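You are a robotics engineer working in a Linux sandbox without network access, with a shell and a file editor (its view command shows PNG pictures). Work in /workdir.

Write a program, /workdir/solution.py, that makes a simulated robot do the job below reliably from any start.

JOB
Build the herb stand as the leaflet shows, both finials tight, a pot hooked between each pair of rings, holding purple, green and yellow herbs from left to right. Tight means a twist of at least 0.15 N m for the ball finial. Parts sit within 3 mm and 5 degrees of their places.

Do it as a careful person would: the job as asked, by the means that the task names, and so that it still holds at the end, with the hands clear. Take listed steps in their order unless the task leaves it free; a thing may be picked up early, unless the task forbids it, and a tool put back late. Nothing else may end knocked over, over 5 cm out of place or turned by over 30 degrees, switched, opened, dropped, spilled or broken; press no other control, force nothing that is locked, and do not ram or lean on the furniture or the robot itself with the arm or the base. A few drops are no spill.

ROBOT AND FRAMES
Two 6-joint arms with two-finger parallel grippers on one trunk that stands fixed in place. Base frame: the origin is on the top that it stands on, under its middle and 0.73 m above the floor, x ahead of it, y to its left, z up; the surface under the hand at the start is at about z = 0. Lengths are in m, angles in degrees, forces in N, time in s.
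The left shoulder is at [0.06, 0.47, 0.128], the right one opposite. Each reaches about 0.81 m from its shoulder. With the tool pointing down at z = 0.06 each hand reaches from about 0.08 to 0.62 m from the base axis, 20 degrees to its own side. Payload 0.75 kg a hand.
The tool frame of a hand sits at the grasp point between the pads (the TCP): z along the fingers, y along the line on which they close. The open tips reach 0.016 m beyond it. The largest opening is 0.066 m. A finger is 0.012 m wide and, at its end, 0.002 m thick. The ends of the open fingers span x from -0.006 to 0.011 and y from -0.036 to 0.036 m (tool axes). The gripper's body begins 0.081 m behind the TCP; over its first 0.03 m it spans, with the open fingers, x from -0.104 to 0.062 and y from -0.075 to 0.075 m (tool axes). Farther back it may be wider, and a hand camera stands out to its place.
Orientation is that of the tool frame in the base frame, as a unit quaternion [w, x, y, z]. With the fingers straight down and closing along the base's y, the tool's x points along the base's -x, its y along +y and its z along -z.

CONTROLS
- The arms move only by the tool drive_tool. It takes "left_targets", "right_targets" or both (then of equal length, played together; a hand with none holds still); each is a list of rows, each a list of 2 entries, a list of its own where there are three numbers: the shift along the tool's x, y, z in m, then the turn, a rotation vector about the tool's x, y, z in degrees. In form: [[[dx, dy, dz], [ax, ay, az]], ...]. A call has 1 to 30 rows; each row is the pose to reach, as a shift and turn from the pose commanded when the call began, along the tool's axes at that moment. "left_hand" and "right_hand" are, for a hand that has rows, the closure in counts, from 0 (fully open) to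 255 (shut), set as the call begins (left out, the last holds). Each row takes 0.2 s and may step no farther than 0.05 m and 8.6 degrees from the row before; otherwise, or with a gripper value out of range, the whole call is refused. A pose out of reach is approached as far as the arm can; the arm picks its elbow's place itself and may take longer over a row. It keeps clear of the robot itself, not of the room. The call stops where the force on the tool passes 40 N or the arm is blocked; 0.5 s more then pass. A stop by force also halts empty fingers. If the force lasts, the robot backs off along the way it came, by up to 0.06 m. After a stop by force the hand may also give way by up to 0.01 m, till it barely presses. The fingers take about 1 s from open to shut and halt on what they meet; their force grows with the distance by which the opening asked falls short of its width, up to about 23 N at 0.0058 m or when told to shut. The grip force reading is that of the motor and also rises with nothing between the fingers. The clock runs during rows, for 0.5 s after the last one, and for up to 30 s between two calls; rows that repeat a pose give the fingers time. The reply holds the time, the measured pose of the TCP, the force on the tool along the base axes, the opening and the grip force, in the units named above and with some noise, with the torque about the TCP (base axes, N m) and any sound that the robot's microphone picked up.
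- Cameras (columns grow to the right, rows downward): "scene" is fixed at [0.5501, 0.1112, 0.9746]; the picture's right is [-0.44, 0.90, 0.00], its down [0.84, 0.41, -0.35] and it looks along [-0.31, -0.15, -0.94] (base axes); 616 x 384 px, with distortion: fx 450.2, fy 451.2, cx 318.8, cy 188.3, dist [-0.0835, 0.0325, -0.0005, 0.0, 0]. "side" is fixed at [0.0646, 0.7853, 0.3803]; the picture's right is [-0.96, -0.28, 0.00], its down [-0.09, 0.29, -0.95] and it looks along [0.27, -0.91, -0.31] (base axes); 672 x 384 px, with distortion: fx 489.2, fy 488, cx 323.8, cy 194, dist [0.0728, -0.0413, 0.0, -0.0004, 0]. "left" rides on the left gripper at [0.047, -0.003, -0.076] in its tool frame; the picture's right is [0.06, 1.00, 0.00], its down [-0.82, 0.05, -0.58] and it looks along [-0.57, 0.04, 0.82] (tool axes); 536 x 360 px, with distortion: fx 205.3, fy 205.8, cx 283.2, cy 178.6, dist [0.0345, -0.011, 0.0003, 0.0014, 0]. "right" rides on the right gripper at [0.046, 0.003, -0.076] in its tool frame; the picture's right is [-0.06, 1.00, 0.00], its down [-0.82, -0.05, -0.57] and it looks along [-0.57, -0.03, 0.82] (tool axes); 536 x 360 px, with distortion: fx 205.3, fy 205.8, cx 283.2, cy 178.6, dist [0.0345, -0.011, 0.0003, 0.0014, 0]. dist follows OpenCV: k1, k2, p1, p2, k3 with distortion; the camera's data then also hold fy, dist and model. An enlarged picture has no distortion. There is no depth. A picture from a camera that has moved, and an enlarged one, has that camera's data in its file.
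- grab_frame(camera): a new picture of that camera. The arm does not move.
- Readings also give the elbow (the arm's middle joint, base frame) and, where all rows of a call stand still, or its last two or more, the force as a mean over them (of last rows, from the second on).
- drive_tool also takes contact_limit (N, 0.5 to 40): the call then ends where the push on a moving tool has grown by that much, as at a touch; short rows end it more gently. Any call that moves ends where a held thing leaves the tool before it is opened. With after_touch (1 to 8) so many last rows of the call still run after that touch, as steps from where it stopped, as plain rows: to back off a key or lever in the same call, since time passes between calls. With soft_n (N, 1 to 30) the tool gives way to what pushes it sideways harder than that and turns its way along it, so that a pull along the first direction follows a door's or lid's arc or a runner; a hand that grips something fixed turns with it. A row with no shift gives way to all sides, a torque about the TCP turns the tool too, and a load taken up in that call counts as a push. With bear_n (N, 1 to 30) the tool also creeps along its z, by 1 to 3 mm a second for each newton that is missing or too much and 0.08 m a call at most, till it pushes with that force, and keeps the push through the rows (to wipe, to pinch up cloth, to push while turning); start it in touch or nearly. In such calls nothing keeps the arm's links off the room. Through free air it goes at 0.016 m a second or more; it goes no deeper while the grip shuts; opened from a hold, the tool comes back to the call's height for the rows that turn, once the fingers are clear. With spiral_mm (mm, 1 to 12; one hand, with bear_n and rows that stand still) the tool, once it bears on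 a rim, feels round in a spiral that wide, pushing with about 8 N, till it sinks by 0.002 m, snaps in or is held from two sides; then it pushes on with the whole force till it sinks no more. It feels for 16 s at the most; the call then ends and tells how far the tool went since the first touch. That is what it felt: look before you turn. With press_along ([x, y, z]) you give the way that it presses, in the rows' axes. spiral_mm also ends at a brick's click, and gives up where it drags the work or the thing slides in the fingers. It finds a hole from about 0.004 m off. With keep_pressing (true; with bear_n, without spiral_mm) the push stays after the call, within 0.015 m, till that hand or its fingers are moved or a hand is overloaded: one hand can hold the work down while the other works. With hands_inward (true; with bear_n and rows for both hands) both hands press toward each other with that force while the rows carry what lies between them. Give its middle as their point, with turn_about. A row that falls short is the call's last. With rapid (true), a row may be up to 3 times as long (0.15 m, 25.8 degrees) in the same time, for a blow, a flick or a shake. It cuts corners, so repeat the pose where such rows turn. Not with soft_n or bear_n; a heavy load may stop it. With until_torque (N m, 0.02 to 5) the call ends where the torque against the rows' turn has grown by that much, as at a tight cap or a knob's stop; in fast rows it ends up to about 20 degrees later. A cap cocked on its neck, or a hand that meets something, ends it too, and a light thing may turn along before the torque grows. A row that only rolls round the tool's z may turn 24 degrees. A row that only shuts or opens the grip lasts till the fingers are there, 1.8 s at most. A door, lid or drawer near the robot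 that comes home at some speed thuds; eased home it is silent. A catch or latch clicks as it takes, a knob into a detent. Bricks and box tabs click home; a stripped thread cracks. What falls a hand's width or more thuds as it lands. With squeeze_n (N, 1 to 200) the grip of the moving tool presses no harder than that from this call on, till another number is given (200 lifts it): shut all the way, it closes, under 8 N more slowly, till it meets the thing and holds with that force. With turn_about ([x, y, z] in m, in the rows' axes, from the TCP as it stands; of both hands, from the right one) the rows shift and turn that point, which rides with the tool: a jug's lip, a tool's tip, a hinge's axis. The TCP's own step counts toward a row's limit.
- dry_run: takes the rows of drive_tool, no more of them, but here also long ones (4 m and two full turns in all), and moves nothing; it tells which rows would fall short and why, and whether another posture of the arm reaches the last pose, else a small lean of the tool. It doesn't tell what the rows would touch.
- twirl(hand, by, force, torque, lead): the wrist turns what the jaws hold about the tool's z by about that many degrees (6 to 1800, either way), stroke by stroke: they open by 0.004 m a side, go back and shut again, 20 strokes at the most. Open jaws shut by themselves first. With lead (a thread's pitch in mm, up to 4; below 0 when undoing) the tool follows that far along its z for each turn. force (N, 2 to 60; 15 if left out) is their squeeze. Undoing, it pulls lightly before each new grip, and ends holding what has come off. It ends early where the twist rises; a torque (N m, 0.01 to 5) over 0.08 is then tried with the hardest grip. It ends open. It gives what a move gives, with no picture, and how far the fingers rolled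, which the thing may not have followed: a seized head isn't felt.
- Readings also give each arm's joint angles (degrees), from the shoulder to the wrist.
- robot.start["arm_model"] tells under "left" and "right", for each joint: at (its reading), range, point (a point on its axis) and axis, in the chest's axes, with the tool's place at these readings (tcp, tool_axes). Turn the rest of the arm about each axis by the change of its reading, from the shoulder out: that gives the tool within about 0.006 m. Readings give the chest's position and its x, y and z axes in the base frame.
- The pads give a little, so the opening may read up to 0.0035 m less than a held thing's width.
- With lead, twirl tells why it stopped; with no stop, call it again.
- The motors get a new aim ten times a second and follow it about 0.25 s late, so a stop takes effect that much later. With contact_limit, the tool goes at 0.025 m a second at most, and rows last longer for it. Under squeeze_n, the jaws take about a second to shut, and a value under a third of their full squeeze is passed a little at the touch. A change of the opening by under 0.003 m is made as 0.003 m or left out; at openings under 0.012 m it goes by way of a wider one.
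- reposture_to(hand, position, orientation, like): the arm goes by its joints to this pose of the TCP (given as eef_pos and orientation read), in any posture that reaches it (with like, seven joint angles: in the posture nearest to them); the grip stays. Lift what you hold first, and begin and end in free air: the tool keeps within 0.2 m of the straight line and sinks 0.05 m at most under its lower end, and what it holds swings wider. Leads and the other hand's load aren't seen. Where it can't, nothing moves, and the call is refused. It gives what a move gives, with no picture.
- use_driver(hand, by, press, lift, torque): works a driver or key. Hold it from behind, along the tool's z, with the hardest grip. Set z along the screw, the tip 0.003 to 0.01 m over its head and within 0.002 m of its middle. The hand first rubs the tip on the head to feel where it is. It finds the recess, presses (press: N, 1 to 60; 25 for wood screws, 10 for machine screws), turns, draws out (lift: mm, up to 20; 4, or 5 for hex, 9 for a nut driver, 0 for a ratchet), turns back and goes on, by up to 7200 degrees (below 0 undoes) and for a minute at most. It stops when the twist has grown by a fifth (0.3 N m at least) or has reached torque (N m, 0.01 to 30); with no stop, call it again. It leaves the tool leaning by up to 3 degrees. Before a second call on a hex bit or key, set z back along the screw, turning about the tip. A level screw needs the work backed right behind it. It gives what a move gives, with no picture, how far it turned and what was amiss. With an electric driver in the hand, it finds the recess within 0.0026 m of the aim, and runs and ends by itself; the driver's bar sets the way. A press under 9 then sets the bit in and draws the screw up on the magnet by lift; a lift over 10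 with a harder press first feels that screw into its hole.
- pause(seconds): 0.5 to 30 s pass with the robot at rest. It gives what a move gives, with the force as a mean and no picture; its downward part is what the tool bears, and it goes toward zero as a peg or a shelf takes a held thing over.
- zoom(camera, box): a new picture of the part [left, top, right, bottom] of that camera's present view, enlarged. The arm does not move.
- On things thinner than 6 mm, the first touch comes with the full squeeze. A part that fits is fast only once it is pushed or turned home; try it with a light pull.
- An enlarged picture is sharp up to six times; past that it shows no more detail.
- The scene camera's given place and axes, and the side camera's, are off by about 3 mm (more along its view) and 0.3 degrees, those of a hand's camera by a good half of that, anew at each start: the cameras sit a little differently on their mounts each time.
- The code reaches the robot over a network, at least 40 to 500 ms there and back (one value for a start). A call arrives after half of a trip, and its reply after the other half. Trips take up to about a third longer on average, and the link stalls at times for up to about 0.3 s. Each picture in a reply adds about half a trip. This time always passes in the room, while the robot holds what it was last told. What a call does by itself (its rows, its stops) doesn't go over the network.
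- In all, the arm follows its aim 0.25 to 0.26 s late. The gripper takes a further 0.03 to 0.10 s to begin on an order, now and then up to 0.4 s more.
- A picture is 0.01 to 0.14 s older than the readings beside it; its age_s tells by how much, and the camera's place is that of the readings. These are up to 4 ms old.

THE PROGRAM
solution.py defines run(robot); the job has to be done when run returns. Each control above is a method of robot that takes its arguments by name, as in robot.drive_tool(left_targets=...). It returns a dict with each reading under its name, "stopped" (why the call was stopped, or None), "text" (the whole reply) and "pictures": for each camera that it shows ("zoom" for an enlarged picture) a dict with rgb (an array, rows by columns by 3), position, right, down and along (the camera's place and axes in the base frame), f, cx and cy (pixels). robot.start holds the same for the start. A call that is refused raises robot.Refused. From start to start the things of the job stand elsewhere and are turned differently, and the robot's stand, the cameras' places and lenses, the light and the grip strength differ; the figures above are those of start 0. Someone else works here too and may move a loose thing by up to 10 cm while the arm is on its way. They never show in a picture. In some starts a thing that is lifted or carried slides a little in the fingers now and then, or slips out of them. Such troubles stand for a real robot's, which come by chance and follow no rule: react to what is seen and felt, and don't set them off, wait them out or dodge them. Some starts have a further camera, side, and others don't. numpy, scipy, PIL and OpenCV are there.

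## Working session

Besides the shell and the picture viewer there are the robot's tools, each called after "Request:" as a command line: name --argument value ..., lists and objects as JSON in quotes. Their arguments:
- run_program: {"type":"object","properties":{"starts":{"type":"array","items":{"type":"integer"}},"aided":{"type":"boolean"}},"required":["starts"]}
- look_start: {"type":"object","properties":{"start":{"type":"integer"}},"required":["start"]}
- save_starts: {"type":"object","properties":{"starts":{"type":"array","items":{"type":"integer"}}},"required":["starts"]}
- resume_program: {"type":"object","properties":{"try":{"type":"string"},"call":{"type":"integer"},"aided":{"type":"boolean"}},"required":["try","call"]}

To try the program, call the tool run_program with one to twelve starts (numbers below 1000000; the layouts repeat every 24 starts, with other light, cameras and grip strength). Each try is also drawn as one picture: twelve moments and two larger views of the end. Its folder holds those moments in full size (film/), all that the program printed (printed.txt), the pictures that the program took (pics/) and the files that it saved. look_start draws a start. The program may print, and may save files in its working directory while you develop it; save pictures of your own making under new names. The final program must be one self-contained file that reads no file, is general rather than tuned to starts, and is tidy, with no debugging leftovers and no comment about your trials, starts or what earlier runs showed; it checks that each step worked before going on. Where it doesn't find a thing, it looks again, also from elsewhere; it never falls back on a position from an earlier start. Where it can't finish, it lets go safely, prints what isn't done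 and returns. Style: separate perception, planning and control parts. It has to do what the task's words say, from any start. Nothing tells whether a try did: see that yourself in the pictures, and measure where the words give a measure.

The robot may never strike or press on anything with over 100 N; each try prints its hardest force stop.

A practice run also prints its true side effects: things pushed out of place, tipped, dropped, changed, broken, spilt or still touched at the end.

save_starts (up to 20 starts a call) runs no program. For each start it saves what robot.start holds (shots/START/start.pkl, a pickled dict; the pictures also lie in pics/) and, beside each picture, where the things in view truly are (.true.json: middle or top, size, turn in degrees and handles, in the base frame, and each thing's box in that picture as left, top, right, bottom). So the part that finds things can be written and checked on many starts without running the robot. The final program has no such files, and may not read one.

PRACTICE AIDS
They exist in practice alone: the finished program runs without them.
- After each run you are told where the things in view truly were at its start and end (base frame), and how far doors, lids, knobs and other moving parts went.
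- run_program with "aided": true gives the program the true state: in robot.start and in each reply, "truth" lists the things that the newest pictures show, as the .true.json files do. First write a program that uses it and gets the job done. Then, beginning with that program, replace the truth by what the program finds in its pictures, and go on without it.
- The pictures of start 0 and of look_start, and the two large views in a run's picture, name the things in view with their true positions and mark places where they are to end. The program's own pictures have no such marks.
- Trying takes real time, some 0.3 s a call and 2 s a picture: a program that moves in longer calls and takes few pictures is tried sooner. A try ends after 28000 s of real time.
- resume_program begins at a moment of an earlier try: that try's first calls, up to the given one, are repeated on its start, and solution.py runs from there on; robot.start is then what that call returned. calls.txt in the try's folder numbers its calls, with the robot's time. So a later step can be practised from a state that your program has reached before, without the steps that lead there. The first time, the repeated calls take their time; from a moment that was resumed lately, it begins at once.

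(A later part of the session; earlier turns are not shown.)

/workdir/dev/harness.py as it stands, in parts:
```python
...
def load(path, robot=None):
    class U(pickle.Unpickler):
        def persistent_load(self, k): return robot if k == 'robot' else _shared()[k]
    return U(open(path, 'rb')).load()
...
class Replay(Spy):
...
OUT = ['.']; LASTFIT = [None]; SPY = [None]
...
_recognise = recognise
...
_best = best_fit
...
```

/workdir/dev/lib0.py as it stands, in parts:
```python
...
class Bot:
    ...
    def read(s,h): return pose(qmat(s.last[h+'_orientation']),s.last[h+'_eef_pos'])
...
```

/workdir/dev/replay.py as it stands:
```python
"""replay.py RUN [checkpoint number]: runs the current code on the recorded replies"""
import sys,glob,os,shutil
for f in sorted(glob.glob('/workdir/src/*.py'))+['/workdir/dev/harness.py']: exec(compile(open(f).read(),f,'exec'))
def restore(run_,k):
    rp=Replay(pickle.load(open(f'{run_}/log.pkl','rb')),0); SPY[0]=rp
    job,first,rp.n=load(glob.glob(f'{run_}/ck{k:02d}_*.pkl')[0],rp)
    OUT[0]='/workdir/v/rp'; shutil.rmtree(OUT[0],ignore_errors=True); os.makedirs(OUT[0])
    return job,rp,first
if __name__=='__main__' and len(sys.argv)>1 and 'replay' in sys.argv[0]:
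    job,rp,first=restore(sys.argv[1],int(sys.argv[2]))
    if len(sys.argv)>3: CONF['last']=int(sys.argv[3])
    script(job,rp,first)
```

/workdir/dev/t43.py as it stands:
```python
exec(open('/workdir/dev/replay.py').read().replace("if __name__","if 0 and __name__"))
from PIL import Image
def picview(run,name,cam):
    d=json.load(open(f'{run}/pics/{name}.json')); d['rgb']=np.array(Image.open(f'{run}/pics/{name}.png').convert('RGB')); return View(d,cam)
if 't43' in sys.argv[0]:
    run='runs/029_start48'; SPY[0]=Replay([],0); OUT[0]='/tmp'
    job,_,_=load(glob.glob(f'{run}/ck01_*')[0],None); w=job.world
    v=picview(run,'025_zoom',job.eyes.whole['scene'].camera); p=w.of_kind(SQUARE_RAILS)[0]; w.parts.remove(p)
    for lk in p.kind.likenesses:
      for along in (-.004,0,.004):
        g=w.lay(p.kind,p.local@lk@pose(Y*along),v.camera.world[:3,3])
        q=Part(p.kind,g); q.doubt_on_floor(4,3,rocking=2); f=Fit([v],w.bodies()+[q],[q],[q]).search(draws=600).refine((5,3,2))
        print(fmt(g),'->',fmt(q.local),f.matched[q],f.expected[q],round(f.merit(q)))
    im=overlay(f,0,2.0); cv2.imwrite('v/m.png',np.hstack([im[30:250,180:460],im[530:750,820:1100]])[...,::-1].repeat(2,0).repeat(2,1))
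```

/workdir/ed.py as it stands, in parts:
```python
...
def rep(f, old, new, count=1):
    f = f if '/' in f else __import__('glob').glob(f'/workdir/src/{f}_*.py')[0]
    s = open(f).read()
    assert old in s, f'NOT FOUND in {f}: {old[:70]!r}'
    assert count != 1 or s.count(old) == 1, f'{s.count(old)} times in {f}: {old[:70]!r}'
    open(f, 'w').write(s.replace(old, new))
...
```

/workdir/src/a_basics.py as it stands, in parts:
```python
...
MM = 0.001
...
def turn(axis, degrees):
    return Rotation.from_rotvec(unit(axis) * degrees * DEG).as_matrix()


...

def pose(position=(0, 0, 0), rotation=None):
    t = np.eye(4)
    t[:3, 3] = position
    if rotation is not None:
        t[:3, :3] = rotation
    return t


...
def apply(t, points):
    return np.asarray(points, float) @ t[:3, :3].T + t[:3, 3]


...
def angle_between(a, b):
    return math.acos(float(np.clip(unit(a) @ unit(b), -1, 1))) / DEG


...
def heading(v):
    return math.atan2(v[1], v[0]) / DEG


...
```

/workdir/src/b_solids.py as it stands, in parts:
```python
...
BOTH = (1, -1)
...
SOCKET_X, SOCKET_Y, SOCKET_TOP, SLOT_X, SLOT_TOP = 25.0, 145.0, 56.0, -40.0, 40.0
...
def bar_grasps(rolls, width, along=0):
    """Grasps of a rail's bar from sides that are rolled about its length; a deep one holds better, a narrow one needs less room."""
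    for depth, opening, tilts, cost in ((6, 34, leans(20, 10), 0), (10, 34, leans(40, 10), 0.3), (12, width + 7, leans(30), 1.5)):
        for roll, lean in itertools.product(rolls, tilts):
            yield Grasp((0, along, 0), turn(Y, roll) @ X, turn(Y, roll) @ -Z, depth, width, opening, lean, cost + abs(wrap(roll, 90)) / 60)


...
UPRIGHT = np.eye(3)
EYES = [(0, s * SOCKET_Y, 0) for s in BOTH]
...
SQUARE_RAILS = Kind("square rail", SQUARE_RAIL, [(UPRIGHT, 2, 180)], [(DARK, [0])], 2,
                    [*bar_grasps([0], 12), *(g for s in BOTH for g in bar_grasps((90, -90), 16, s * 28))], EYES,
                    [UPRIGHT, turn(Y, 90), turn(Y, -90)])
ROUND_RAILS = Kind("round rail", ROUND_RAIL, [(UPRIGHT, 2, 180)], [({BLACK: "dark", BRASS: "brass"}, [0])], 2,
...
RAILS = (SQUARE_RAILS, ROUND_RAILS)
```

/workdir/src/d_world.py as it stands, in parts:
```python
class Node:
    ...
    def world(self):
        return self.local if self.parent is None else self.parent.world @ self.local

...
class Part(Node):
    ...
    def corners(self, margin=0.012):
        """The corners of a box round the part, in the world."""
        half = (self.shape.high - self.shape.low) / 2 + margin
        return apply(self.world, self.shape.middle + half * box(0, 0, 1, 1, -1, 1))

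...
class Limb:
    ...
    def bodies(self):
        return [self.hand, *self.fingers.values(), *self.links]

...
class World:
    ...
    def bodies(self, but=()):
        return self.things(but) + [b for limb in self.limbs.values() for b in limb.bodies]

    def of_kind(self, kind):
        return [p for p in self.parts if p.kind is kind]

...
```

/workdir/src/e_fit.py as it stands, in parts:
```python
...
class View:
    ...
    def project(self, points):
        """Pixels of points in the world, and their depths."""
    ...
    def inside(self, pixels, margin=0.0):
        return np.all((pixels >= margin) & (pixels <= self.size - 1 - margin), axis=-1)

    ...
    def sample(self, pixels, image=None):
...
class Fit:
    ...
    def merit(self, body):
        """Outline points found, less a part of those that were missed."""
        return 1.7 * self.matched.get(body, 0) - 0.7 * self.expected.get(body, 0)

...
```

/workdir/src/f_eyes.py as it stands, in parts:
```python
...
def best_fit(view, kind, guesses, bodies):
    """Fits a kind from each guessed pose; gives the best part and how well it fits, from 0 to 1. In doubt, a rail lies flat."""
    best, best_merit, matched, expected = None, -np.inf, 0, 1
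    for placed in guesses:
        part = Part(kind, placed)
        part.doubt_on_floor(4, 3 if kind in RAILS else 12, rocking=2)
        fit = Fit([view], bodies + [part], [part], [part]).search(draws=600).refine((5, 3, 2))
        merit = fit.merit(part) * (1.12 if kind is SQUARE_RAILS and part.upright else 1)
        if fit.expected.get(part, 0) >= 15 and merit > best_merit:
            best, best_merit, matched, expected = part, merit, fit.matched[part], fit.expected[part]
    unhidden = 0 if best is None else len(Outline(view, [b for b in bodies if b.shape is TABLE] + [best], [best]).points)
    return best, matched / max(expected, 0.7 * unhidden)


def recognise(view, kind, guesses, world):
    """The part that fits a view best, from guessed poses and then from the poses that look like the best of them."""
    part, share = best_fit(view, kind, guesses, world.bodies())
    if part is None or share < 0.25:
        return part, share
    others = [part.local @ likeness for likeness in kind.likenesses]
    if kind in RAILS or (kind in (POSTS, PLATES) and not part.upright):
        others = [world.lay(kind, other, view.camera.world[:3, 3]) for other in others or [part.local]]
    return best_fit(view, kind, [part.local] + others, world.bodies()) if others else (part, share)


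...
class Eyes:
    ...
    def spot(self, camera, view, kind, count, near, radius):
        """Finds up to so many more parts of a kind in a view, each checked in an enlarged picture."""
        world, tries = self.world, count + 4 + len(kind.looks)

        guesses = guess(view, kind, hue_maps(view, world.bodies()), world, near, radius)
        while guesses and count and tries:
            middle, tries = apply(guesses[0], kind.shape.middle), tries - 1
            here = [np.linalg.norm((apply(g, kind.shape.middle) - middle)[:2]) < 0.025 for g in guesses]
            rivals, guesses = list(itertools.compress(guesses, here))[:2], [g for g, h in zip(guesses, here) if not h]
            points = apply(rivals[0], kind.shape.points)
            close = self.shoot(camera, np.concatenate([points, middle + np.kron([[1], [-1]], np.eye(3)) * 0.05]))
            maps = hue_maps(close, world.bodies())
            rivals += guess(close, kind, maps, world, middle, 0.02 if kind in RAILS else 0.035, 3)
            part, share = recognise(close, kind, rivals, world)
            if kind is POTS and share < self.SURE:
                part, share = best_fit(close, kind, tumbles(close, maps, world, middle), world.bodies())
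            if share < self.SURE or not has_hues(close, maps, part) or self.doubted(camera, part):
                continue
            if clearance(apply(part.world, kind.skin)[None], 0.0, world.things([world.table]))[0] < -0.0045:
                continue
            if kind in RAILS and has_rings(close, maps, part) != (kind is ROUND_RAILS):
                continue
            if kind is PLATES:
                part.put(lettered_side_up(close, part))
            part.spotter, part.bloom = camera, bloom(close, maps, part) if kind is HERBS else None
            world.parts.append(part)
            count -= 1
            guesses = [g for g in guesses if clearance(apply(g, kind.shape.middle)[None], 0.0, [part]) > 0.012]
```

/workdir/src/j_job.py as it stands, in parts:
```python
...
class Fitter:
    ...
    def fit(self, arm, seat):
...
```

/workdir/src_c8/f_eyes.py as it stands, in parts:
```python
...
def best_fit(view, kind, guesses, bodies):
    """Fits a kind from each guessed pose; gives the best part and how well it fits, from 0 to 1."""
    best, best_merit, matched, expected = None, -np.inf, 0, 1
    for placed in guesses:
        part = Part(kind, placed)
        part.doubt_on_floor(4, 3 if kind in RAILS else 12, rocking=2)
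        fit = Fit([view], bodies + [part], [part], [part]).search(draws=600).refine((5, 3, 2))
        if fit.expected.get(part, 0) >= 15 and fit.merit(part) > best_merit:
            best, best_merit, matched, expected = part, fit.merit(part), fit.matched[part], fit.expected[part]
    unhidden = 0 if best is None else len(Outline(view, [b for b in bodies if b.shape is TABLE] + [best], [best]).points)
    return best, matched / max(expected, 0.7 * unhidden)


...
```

View /workdir/v/m.png

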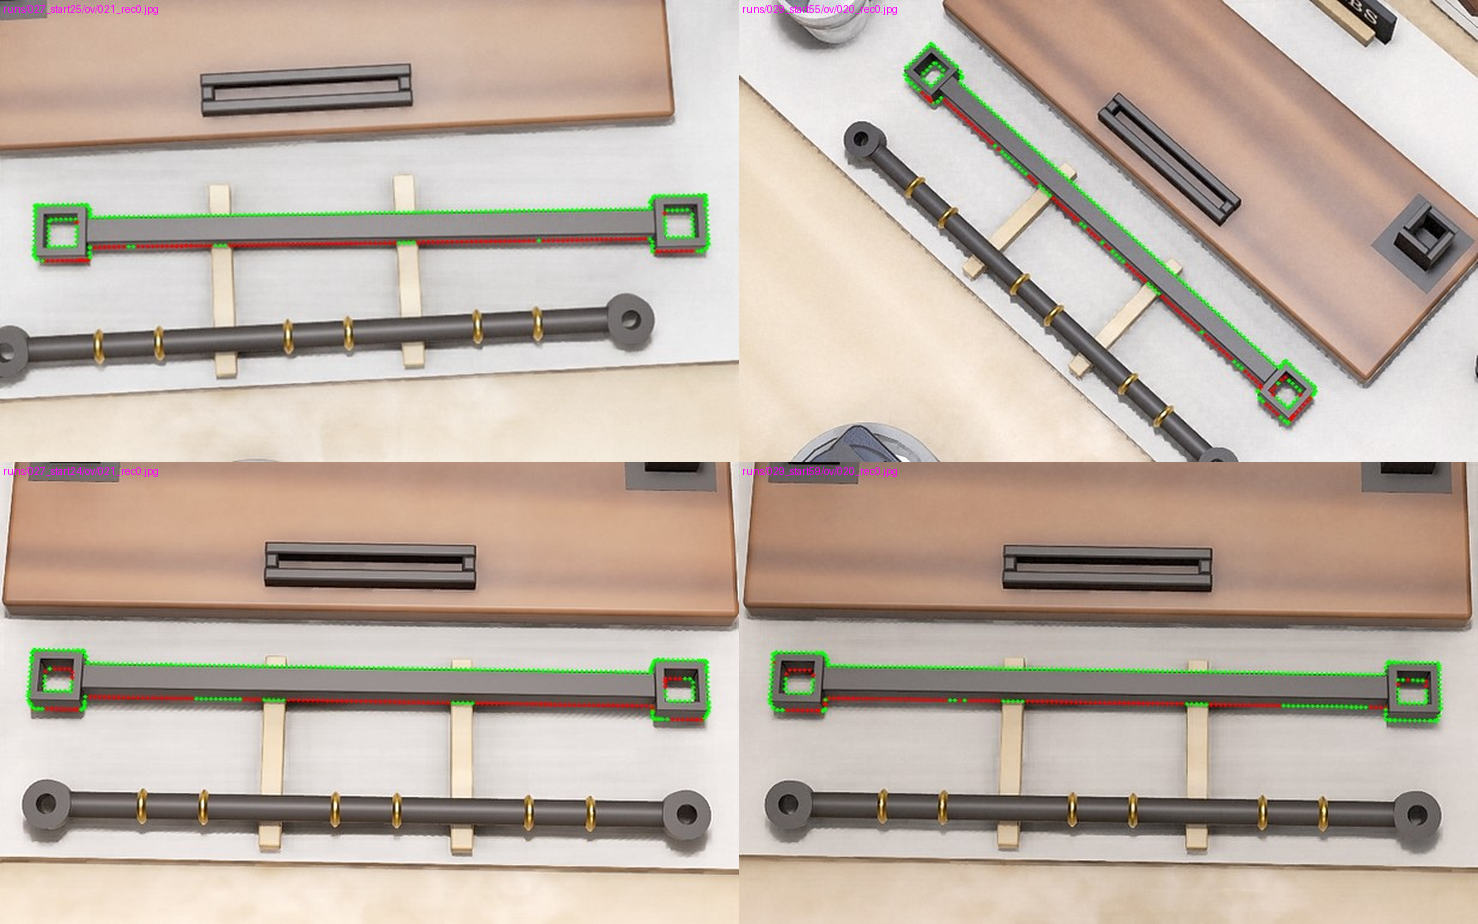

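```bash
cd /workdir && cat ed.py && python3 - <<'E'
exec(open('ed.py').read())
rep('b','''for g in bar_grasps((90, -90), 16, s * 28))], EYES,
                    [UPRIGHT, turn(Y, 90), turn(Y, -90)])''','''for g in bar_grasps((90, -90), 16, s * 28))], EYES)''')
rep('f','''gives the best part and how well it fits, from 0 to 1. In doubt, a rail lies flat."""''','''gives the best part and how well it fits, from 0 to 1."""''')
rep('f','''        merit = fit.merit(part) * (1.12 if kind is SQUARE_RAILS and part.upright else 1)
        if fit.expected.get(part, 0) >= 15 and merit > best_merit:
            best, best_merit, matched, expected = part, merit, fit.matched[part], fit.expected[part]''','''        if fit.expected.get(part, 0) >= 15 and fit.merit(part) > best_merit:
            best, best_merit, matched, expected = part, fit.merit(part), fit.matched[part], fit.expected[part]''')
rep('f','''def recognise(view, kind, guesses, world):''','''def on_its_side(view, rail):
    """Whether a square rail's eyes are seen from above and yet show nothing lighter than its bar."""
    def brightness(y):
        patch = [(dx, y + dy, 0) for dx in (-3, 0, 3) for dy in (-3, 0, 3)]
        return view.sample(view.project(apply(rail.world, np.array(patch) * MM))[0]).mean(-1).max()

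    steep = angle_between(view.camera.world[:3, 3] - rail.middle, Z) < 35
    return steep and all(brightness(s * SOCKET_Y) < 1.3 * brightness(s * 110) for s in BOTH)


def recognise(view, kind, guesses, world):''')
rep('f','''    others = [part.local @ likeness for likeness in kind.likenesses]
    if kind in RAILS''','''    if kind is SQUARE_RAILS and on_its_side(view, part):
        part.local = part.local @ pose(rotation=turn(Y, 90))
    others = [part.local @ likeness for likeness in kind.likenesses]
    if kind in RAILS''')
rep('f','''            if share < self.SURE or not has_hues''','''            if share < self.SURE - 0.08 * (kind in RAILS) or not has_hues''')
E
cat > dev/t46.py <<'E'
exec(open('/workdir/dev/t43.py').read().split("if 't43'")[0])
for run in sorted(glob.glob('runs/02[79]_start*')):
    SPY[0]=Replay([],0); OUT[0]='/tmp'
    try: job,_,_=load(glob.glob(f'{run}/ck01_*')[0],None)
    except Exception as e: print(run,'no ck',repr(e)[:50]); continue
    w=job.world; p=w.of_kind(SQUARE_RAILS)[0]; w.parts.remove(p)
    best=None
    for f in sorted(glob.glob(f'{run}/pics/0[23]*_zoom.png'))[:6]:
        v=picview(run,os.path.basename(f)[:-4],job.eyes.whole['scene'].camera)
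        if v.inside(v.project(p.corners(0))[0]).all() and np.linalg.norm(np.array(json.load(open(f[:-4]+'.json'))['position'])-v.camera.world[:3,3])<.03: best=v; break
    if best is None: print(run,'none'); continue
    v=best; g=pose(p.middle,turn(Z,heading(p.world[:3,1])-90))
    q,s=_best(v,p.kind,[g],w.bodies())
    br=lambda y: v.sample(v.project(apply(q.world,np.array([(dx, y + dy, 0) for dx in (-3, 0, 3) for dy in (-3, 0, 3)])*MM))[0]).mean(-1).max()
    q2,s2=_recognise(v,p.kind,[g],w)
    print(run[5:],os.path.basename(f),'%.2f'%s,[round(float(br(t*145)/br(t*110)),2) for t in BOTH],'steep %.0f'%angle_between(v.camera.world[:3,3]-q.middle,Z),on_its_side(v,q),'-> %.2f tilt %.0f'%(s2,angle_between(q2.world[:3,2],Z)))
E
python3 dev/t46.py
```

```text
"""dev helper: rep(file, old, new) with a check"""
def rep(f, old, new, count=1):
    f = f if '/' in f else __import__('glob').glob(f'/workdir/src/{f}_*.py')[0]
    s = open(f).read()
    assert old in s, f'NOT FOUND in {f}: {old[:70]!r}'
    assert count != 1 or s.count(old) == 1, f'{s.count(old)} times in {f}: {old[:70]!r}'
    open(f, 'w').write(s.replace(old, new))
def between(f, a, b, new):
    f = f if '/' in f else __import__('glob').glob(f'/workdir/src/{f}_*.py')[0]
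    s = open(f).read(); i = s.index(a); j = len(s) if b is None else s.index(b, i + 1)
    open(f, 'w').write(s[:i] + new + s[j:])
027_start24 025_zoom.png 0.66 [1.79, 1.87] steep 16 False -> 0.67 tilt 0
027_start25 025_zoom.png 0.57 [1.7, 1.76] steep 8 False -> 0.57 tilt 3
027_start27 023_zoom.png 0.80 [1.98, 1.6] steep 18 False -> 0.80 tilt 1
027_start28 025_zoom.png 0.98 [1.77, 2.09] steep 6 False -> 0.99 tilt 1
027_start29 025_zoom.png 0.97 [1.66, 1.94] steep 7 False -> 0.97 tilt 0
027_start30 024_zoom.png 0.99 [2.29, 1.77] steep 9 False -> 0.98 tilt 0
027_start31 024_zoom.png 0.75 [1.75, 2.12] steep 17 False -> 0.76 tilt 0
027_start32 027_zoom.png 1.00 [2.12, 2.34] steep 17 False -> 1.00 tilt 1
027_start33 024_zoom.png 0.84 [1.76, 1.86] steep 8 False -> 0.85 tilt 0
027_start34 024_zoom.png 0.75 [1.88, 1.85] steep 18 False -> 0.75 tilt 0
027_start35 024_zoom.png 0.64 [1.65, 1.53] steep 11 False -> 0.64 tilt 1
029_start25 025_zoom.png 0.65 [1.68, 1.71] steep 8 False -> 0.66 tilt 1
029_start27 024_zoom.png 0.80 [1.97, 1.58] steep 18 False -> 0.80 tilt 1
029_start30 024_zoom.png 0.96 [1.78, 2.29] steep 9 False -> 0.97 tilt 0
029_start32 027_zoom.png 1.00 [2.34, 2.11] steep 17 False -> 1.00 tilt 1
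029_start33 024_zoom.png 0.85 [1.85, 1.81] steep 8 False -> 0.86 tilt 0
029_start48 025_zoom.png 0.76 [2.04, 1.66] steep 10 False -> 0.75 tilt 1
029_start50 025_zoom.png 0.63 [2.24, 2.71] steep 20 False -> 0.58 tilt 4
029_start52 024_zoom.png 1.00 [2.06, 1.68] steep 7 False -> 1.00 tilt 0
029_start53 027_zoom.png 0.97 [2.23, 1.6] steep 11 False -> 0.97 tilt 0
029_start55 024_zoom.png 0.71 [1.6, 2.21] steep 16 False -> 0.71 tilt 0
029_start58 024_zoom.png 0.79 [2.1, 1.67] steep 18 False -> 0.78 tilt 0
029_start59 023_zoom.png 0.71 [1.75, 1.87] steep 15 False -> 0.71 tilt 0
```

```bash
cd /workdir && sed -i 's/self.SURE - 0.08 \* (kind in RAILS)/self.SURE - 0.1 * (kind in RAILS)/' src/f_eyes.py && ./build.sh && cat dev/sm2.sh && cat src/g_plan.py
```

```text
2723 solution.py
#!/bin/bash
# sm2.sh cases... : smoke tests on two cores
a=(); b=(); i=0; for x in "$@"; do if (( i++ % 2 )); then b+=($x); else a+=($x); fi; done
cd /workdir; OMP_NUM_THREADS=1 python3 dev/smoke.py ${a[@]} > /tmp/s1.txt 2>&1 & OMP_NUM_THREADS=1 python3 dev/smoke.py ${b[@]} > /tmp/s2.txt 2>&1; wait; cat /tmp/s1.txt /tmp/s2.txt

# ======================================================================================
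# Planning: room to move, grasps, and ways
# ======================================================================================

BLADE_SKIN = Shape([Solid(BLADE, BLACK)]).skin(7 * MM)
FINGER_SKIN = np.concatenate([BLADE_SKIN, Shape([hidden(KNUCKLE)]).skin(16 * MM)])
PALM_SKIN = PALM.skin(28 * MM)
ROOMY, RUNG = 0.03, 0.015


def clearance(points, radii, bodies, most=ROOMY):
    """For each set of balls, the least distance to any of the bodies, up to a limit."""
    flat, radii = points.reshape(-1, 3), np.broadcast_to(radii, points.shape[:-1]).ravel()
    gap = np.full(len(flat), most)
    for body in bodies:
        radius = radii + body.margin
        world, reach = body.world, most + radius.max()
        corners = apply(world, body.shape.points)
        low, high = corners.min(0) - reach, corners.max(0) + reach
        near = np.flatnonzero(flat[:, 2] < high[2])
        near = near[np.all((flat[near] > low) & (flat[near] < high), 1)]
        local = apply(inverse(world), flat[near])
        for solid in body.shape.solids if len(near) else ():
            rough = box_distance(local, solid.low, solid.high)
            close = rough - radius[near] < gap[near]
            depth = (local[close] @ solid.planes[:, :3].T + solid.planes[:, 3]).max(1)
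            which = near[close]
            gap[which] = np.minimum(gap[which], np.where(depth > 0, np.maximum(depth, rough[close]), depth) - radius[which])
    return gap.reshape(points.shape[:-1]).min(-1)


def arm_balls(limb, q, gap, load=None):
    """Balls that cover the arm for each set of joint readings; their radii hold the safety margins."""
    finger = FINGER_SKIN + Y * gap / 2
    points = np.concatenate([finger, finger * [1, -1, 1], PALM_SKIN] + ([] if load is None else [load]))
    radii = np.interp(points[:, 2], [-0.09, -0.04, 0.01], [0.010, 0.005, 0.001])
    radii[len(points) - (0 if load is None else len(load)):] = 0
    tool = limb.true_pose(q)
    points = points @ np.swapaxes(tool[:, :3, :3], 1, 2) + tool[:, None, :3, 3]
    elbow, wrist = limb.elbow_and_wrist(q)
    forearm = elbow[:, None] + np.linspace(0, 1, 6)[:, None] * (wrist - elbow)[:, None]
    return np.concatenate([points, forearm], 1), np.concatenate([radii, [0.078, 0.06, 0.055, 0.055, 0.055, 0.055]])


def line(a, b, step=0.01):
    """Poses on the straight way from one pose to another, the first left out."""
    distance, angle = apart(a, b)
    count, twist = max(1, math.ceil(distance / step), math.ceil(angle / 4)), twist_to(a, b)
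    return np.array([nudge(a, twist * (k + 1) / count) for k in range(count)])


def standoff(kind, grasp):
    """How far the tool has to draw back from a grasp for its fingers to be well clear of the thing."""
    points = apply(inverse(grasp.tool), kind.skin)
    return FINGER_TIP + 0.02 - points[np.abs(points[:, 0]) < 0.035, 2].min()


class Place:
    """A pose for a part, with the shifts from it by which the part comes in or goes out.

    With less to spare, holds nearer to the joints' limits and to other things will do there.
    The tilt limits how far the tool is from pointing down, the slope how far its closing line is from level.
    """

    def __init__(self, at, way=(Z * 0.03,), spare=1.0, tilt=78, slope=27):
        self.at, self.way, self.spare, self.tilt, self.slope = at, list(way), spare, tilt, slope


class Seat:
    """Where a part belongs: a pose in the axes of another thing.

    Its gates are the heights over that pose at which the part passes an opening, each with the
    aim that this takes (both in mm). Its mates are the parts that have those openings. A part
    is through a gate when it has sunk past it by the entry depth.
    """

    entry, tilt = 0.003, 78

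    def __init__(self, name, kind, base, at, gates, mates=(), colour=None):
        self.name, self.kind, self.base, self.local = name, kind, base, pose(np.array(at) * MM)
        self.gates, self.mates, self.colour = np.array(gates) * MM, list(mates), colour
        self.top = self.gates[0, 0] + 0.014
        self.part, self.spin = None, np.eye(4)

    def where(self):
        return self.base.world @ self.local

    def shift(self, height):
        """From the seat to where the part is at a height on its way in."""
        return Z * height

    def above(self, height):
        return shifted(self.where() @ self.spin, self.shift(height))

    def height(self, part):
        """How far each of a part's key points is over its place."""
        return (apply(part.world, part.kind.keys) - apply(self.above(0), part.kind.keys))[:, 2]

    def holds(self, part):
        """Whether a part sits in its place; a herb's ragged outline allows only a rougher measure."""
        distance = np.linalg.norm(part.middle - apply(self.above(0), part.shape.middle))
        angle = angle_between(part.world[:3, 2], self.where()[:3, 2]) if part.kind.round else apart(part.world, self.above(0))[1]
        return max(distance / 0.003, angle / 5) < (3 if part.kind is HERBS else 1)

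    def takes(self, part):
        return part.kind is self.kind and part.colour == self.colour

    def near(self, part):
        return self.takes(part) and np.linalg.norm((part.world - self.where())[:2, 3]) < 0.02 and self.height(part).min() > -0.015

    def place(self, spare=1.0):
        return Place(self.where(), [self.shift(self.top), self.shift(self.top / 2)], spare, self.tilt)


class RailSeat(Seat):
    """A rail's place: across the tops of the posts."""

    def where(self):
        a, b = (apply(post.world, Z * (SHOULDER + 10) * MM) * [1, 1, 0] for post in self.mates)
        return pose((a + b) / 2, turn(Z, heading(a - b) - 90)) @ self.local


class StudSeat(Seat):
    """A finial's place: upright under the top of a post's stud."""

    entry, tilt = 0.0015, 5

    def where(self):
        return pose(apply(self.base.world, Z * STUD_TOP * MM)) @ self.local

    def holds(self, part):
        return part.tight and super().holds(part)


class HookSeat(Seat):
    """A pot's place on the round rail. The pot comes from the robot's side and meets the rail with the flare of its hook."""

    def where(self):
        return pose(self.base.world[:3, 3], turn(Z, wrap(heading(self.base.world[:3, 1]) - 90, 180))) @ self.local

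    def shift(self, height):
        return Z * height - self.where()[:3, 0] * np.interp(height, [0.004, 0.012, 0.024, 0.031], [0, 0.0014, 0.0014, 0.012])


Rating = collections.namedtuple("Rating", "cost spin tool", defaults=[None, None])
Leg = collections.namedtuple("Leg", "cost hold place taker", defaults=[None])


def cheapest(legs):
    return min(legs, key=lambda leg: leg.cost, default=None)


class Planner:
    """Chooses holds, each a hand and a grasp, and ways. It shuns tool poses that are like those which have failed."""

    REGRASP = 1.5

    def __init__(self, world):
        self.world, self.failures = world, collections.defaultdict(list)

    def obstacles(self, hand, but=(), other_arm=True):
        world = self.world
        others = world.limbs[OTHER[hand]].bodies if other_arm else []
        return world.things(list(but) + [world.limbs[hand].held]) + [world.walls] + others

    def room(self, hand, tools, gap, obstacles, most=0.012):
        """For each tool pose, the joints' slack in degrees and the clearance, which is below zero if out of reach."""
        limb = self.world.limbs[hand]
        q = limb.joints_for(tools)
        slack, clear = limb.kin.slack(q), np.full(len(q), -1.0)
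        if np.any(slack > 0):
            clear[slack > 0] = clearance(*arm_balls(limb, q[slack > 0], gap), obstacles, most)
        return slack, clear

    def rate(self, part, place, holds=None):
        """The cost of holding a part at a place, for each hold that will do there, with the best of the part's symmetric turns.

        The hold that the part is in counts as it really is, and needs nothing to spare.
        """
        kind, rated = part.kind, {}
        for hand, grasp in itertools.product(HANDS, kind.grasps) if holds is None else holds:
            limb, obstacles = self.world.limbs[hand], self.obstacles(hand, [part], other_arm=False)
            actual = limb.held is part and grasp is part.grasp
            tools = place.at @ kind.spins @ (inverse(part.local) if actual else grasp.tool)
            spare = 0 if actual else place.spare
            tilt, slope = np.arccos(np.clip(-tools[:, 2, 2], -1, 1)) / DEG, np.arcsin(np.minimum(np.abs(tools[:, 2, 1]), 1)) / DEG
            left = np.flatnonzero((tilt < min(place.tilt, 78 - 10 * spare)) & (slope < place.slope + 5 * actual))
            slack, clear = np.full(len(tools), 15.0), np.full(len(tools), 0.012)
            back = standoff(kind, grasp)
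            for station in [tools] + [tools @ pose(-Z * d) for d in (back, back / 2)] + [pose(shift) @ tools for shift in place.way]:
                if len(left):
                    s, c = self.room(hand, station[left], grasp.opening, obstacles)
                    slack[left], clear[left] = np.minimum(slack[left], s), np.minimum(clear[left], c)
                    left = left[(s > 2.5 * spare) & (c > 0.003 * (spare - 1))]
            if len(left):
                cost = (tilt / 45) ** 2 + (limb.joints_for(tools)[:, 5] / 240) ** 2 + grasp.cost
                cost += np.interp(slack, [0, 7, 15], [3.5, 0.5, 0]) + 1 - clear / 0.012
                cost += self.stigma(hand, tools)
                best = left[np.argmin(cost[left])]
                rated[hand, grasp] = Rating(cost[best], kind.spins[best], tools[best])
        return rated

    def stigma(self, hand, tools):
        """What it costs that a hand has failed at poses like these."""
        cost = np.zeros(len(tools))
        for failed, weight in self.failures[hand]:
            off = inverse(failed) @ tools
            likeness = np.maximum(1 - Rotation.from_matrix(off[:, :3, :3]).magnitude() / (45 * DEG), 0)
            cost += (0.5 + weight * likeness) * (np.linalg.norm(off[:, :3, 3], axis=1) < 0.06)
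        return cost

    def spin_for(self, part, place, hold):
        """The best of a part's symmetric turns for a hold at a place; None if none will do."""
        rated = self.rate(part, place, [hold])
        return rated[hold].spin if rated else None

    def free_spots(self, part):
        """Spots where a part can be put down, those with the most room first: a few in the middle, and a few on each side."""
        world = self.world
        grid = itertools.product((-0.26, -0.22, -0.18, -0.145, -0.12, -0.1, -0.05, 0, 0.05, 0.11), np.arange(-0.45, 0.46, 0.05), [0])
        spots = apply(world.board.world, list(grid))
        floors = np.array([[world.floor(at + 0.04 * d, POTS) for d in (X, -X, Y, -Y)] for at in spots])
        spots[:, 2] = floors[:, 0]
        others, aside = world.things([part, world.table, world.board]), spots[:, 1] - world.board.world[1, 3]
        low = clearance(spots[:, None] + Z * 0.012 + lathe([(24, 0)], sides=10) * MM, 0.0, others + [world.board], 0.004)
        wide = clearance(spots[:, None] + Z * 0.04, 0.0, others, 0.12)
        around = clearance(spots[:, None] + Z * 0.15, 0.0, others, 0.2)
        free = (np.ptp(floors, axis=1) == 0) & (floors[:, 0] < 0.01) & (low > 0.0035) & (wide > 0.055) & (spots[:, 0] > 0.06)
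        zones, kept = np.digitize(aside, [-0.17, 0.17]), []
        for k in np.argsort(0.15 * np.abs(aside) - wide - 0.5 * around):
            full = sum(zones[j] == zones[k] for j in kept) >= (3 if zones[k] == 1 else 2)
            if free[k] and not full and all(np.linalg.norm(spots[k] - spots[j]) > 0.06 for j in kept):
                kept.append(k)
        return spots[kept]

    def relays(self, part, rest):
        """Places on the free spots where a part rests in a given way."""
        kind, others = part.kind, self.world.things([part, self.world.table])
        yaws = [0] if kind.round and rest[2, 2] > 0.9 else range(0, 360, 45)
        for at, yaw in itertools.product(self.free_spots(part), yaws):
            turned = pose(rotation=turn(Z, yaw)) @ rest
            placed = shifted(turned, at - apply(turned, kind.shape.middle) * [1, 1, 0])
            if clearance(apply(placed, kind.skin)[None] + Z * 0.004, 0.0, others)[0] > 0.003:
                yield Place(placed)

    def resting_places(self, part):
        """Where a held part can be set aside: a rail on its bearers, other parts on a free spot."""
        if part.kind not in RAILS:
            for rest in part.kind.rests:
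                yield from self.relays(part, rest)
            return
        for roll, x in itertools.product((0, 90, -90), (-0.154, -0.096, -0.125)):
            placed = self.world.board.world @ pose((x, 0, BEARER_TOP * MM + 0.006), turn(Y, roll))
            if clearance(apply(placed, part.kind.skin)[None], 0.0, self.world.loose())[0] > 0.01:
                yield Place(placed)

    def route(self, part, here, goal):
        """The first leg of the best way to a goal, for a part that starts in one of the holds rated in here; None if there is none."""
        direct = [Leg(here[hold].cost + rating.cost, hold, goal) for hold, rating in self.rate(part, goal, here).items()]
        if not here or (direct and cheapest(direct).cost < 2.5 * self.REGRASP):
            return cheapest(direct)
        detours = self.hand_overs if part.kind in (PLATES, *RAILS) else self.stopovers
        return cheapest(direct + list(detours(part, here, self.rate(part, goal))))

    def stopovers(self, part, here, there):
        """Legs to places where a part is put down for a new grasp; one that lies may have to be turned round first."""
        def link(a, b):
            return cheapest(Leg(a[hold].cost + b[hold].cost, hold, None) for hold in a if hold in b)

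        stops = [(there, 0.0)] if there else []
        for rest in part.kind.rests[:2]:
            legs, onward, stops = [], stops, []
            for place in self.relays(part, rest) if onward else ():
                rated = self.rate(part, place)
                stop = self.REGRASP + 2.5 * abs(place.at[1, 3])
                rests = [stop + leg.cost + cost for later, cost in onward if (leg := link(rated, later))]
                if rests:
                    stops.append((rated, min(rests)))
                    if first := link(here, rated):
                        legs.append(Leg(first.cost + min(rests), first.hold, place))
            if legs:
                return legs
        return []

    def hand_overs(self, part, here, there):
        """Legs to places in the air where the other hand takes a part over."""
        for x, z, roll in itertools.product((-0.11, -0.06), (0.16, 0.22), (-45, 45, -25, 25)):
            place = Place(self.world.board.world @ pose((x, 0, z), turn(Y, roll)), slope=55)
            givers, takers = self.rate(part, place, here), self.rate(part, place, there)
            for (hand, grasp), given in givers.items():
                tool = place.at @ given.spin @ (inverse(part.local) if part.grasp else grasp.tool)
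                giver = [Node(tool @ pose(Y * s * grasp.opening / 2), shape=FINGERS[s]) for s in BOTH] + [Node(tool, shape=PALM)]
                for taker, taken in takers.items():
                    if taker[0] != hand:
                        tools = place.at @ taken.spin @ taker[1].tool @ [pose(-Z * d) for d in (0, 0.03)]
                        clear = self.room(taker[0], tools, taker[1].opening, giver, 0.02)[1].min()
                        cost = here[hand, grasp].cost + given.cost + taken.cost + there[taker].cost + self.REGRASP
                        if clear > 0.004:
                            yield Leg(cost + 3 * (1 - clear / 0.02), (hand, grasp), place, taker)

    def vantages(self, hand, points, but=()):
        """Tool poses, best first, from which a free hand sees some points well, and across the other hand's view."""
        world, target, tools = self.world, points.mean(0), []
        limb, other = world.limbs[hand], world.limbs[OTHER[hand]]
        for yaw, away, slope, aside in itertools.product(range(0, 360, 15), (0.17, 0.22, 0.28), (28, 42), (28, 42)):
            axes = pointing_down(yaw, aside + slope - 90)
            tools.append(pose(target - turn(Z, yaw) @ turn(Y, slope) @ X * away - axes @ limb.camera.local[:3, 3], axes))
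        tools = np.array(tools)
        slack, clear = self.room(hand, tools, WIDEST, self.obstacles(hand), 0.02)
        screens = [b for b in world.things([world.foot, world.board, world.table, *but]) + other.bodies]
        rated = []
        for tool in tools[(slack > 4) & (clear > 0.018)]:
            eye = apply(tool, limb.camera.local[:3, 3])
            seen = np.mean(cast(eye, unit(points - eye), screens)[0] > np.linalg.norm(points - eye, axis=1))
            across = abs(math.sin((heading(target - eye) - heading(target - other.camera.world[:3, 3])) * DEG))
            rated.append((2 * seen + 0.6 * across - 3 * np.linalg.norm(target - eye) - (limb.joints_for(tool)[5] / 200) ** 2, tool))
        return [tool for _, tool in sorted(rated, key=lambda r: -r[0])]

    def ladder(self, limb, end, clear_of):
        """Joint readings that rise from a tool pose as far as there is room: straight up, or aslant where that gets higher."""
        outward, best = unit((end[:3, 3] - limb.kin.shoulder) * [1, 1, 0]), []
        heights = np.arange(0, 0.3, RUNG)
        for slant in (0 * outward, -0.6 * outward, 0.8 * outward, np.cross(Z, outward), np.cross(outward, Z)):
            rungs = limb.joints_for(np.array([shifted(end, (Z + slant) * h) for h in heights]))
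            clear = clear_of(rungs)
            least = np.minimum(clear[0] - 0.002 + 0.1 * heights, 0.01) if slant.any() else min(clear[0] - 0.002, 0.002)
            count = 1 + int(np.cumprod(((limb.kin.slack(rungs) > 0) & (clear > least))[1:]).sum())
            if not len(best) or count > len(best) + 2:
                best = rungs[:count]
            if end[2, 3] + RUNG * len(best) > 0.27:
                break
        return best

    def way_out(self, limb, clear_of):
        """Joint readings that lead a hand out of a tight spot, each step the way that gains the most room."""
        way, tool = [limb.q], limb.hand.world
        steps = 0.01 * unit([d for d in itertools.product((-1, 0, 1), repeat=3) if any(d)])
        for _ in range(12):
            q = limb.joints_for(np.array([shifted(tool, step) for step in steps]))
            now, clear = clear_of(way[-1][None])[0], clear_of(q)
            allowed = (clear > now - 0.0005) & (limb.kin.slack(q) > min(0, limb.kin.slack(way[-1])))
            if now > 0.02 or not allowed.any():
                break
            best = np.argmax(np.where(allowed, clear + 0.05 * steps @ (Z - tool[:3, 2]), -1))
            way, tool = way + [q[best]], shifted(tool, steps[best])
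        return np.array(way)

    def way_over(self, limb, start, goal, clear_of):
        """Legs from one tool pose to another: up, across and down, as low as leaves room. None if there is no such way."""
        ends = [self.ladder(limb, end, clear_of) for end in (start, goal)]
        best, best_clear = None, 0.002
        for height in np.arange(min(start[2, 3], goal[2, 3]), max(start[2, 3], goal[2, 3]) + 0.25, 2 * RUNG):
            up, down = (rungs[:max(1, round((height - end[2, 3]) / RUNG) + 1)] for rungs, end in zip(ends, (start, goal)))
            for via in ([], [np.r_[up[-1][0], -8, 75, 0, 100, up[-1][5]], np.r_[down[-1][0], -8, 75, 0, 100, down[-1][5]]]):
                corners = [up[-1], *via, down[-1]]
                across = np.concatenate([np.linspace(a, b, 2 + int(np.max(np.abs(b - a) / [1.5, 1.5, 1.5, 4, 4, 6])))
                                         for a, b in zip(corners, corners[1:])])
                clear = clear_of(across).min() if limb.kin.slack(across).min() >= min(0, limb.kin.slack(up[-1])) - 1 else -1
                clear = min(clear, 0.01 + clear / 4) if via else clear
                if clear > best_clear:
                    best, best_clear = [up, across, down[::-1]], clear
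                if clear >= 0.02:
                    return best
        return best

    def way_to(self, hand, goal, gap):
        """Legs of joint readings that lead a hand to a tool pose; None if there is no way."""
        limb, obstacles = self.world.limbs[hand], self.obstacles(hand)
        load = None if limb.held is None else apply(limb.held.local, limb.held.kind.skin)

        def clear_of(q):
            return clearance(*arm_balls(limb, q, gap, load), obstacles)

        if limb.kin.slack(limb.joints_for(goal)) < 0 or clear_of(limb.joints_for(goal[None]))[0] < -0.004:
            return None
        if way := self.way_over(limb, limb.hand.world, goal, clear_of):
            return way
        out = self.way_out(limb, clear_of)
        way = self.way_over(limb, limb.true_pose(out[-1]), goal, clear_of)
        return way and [out] + way
```

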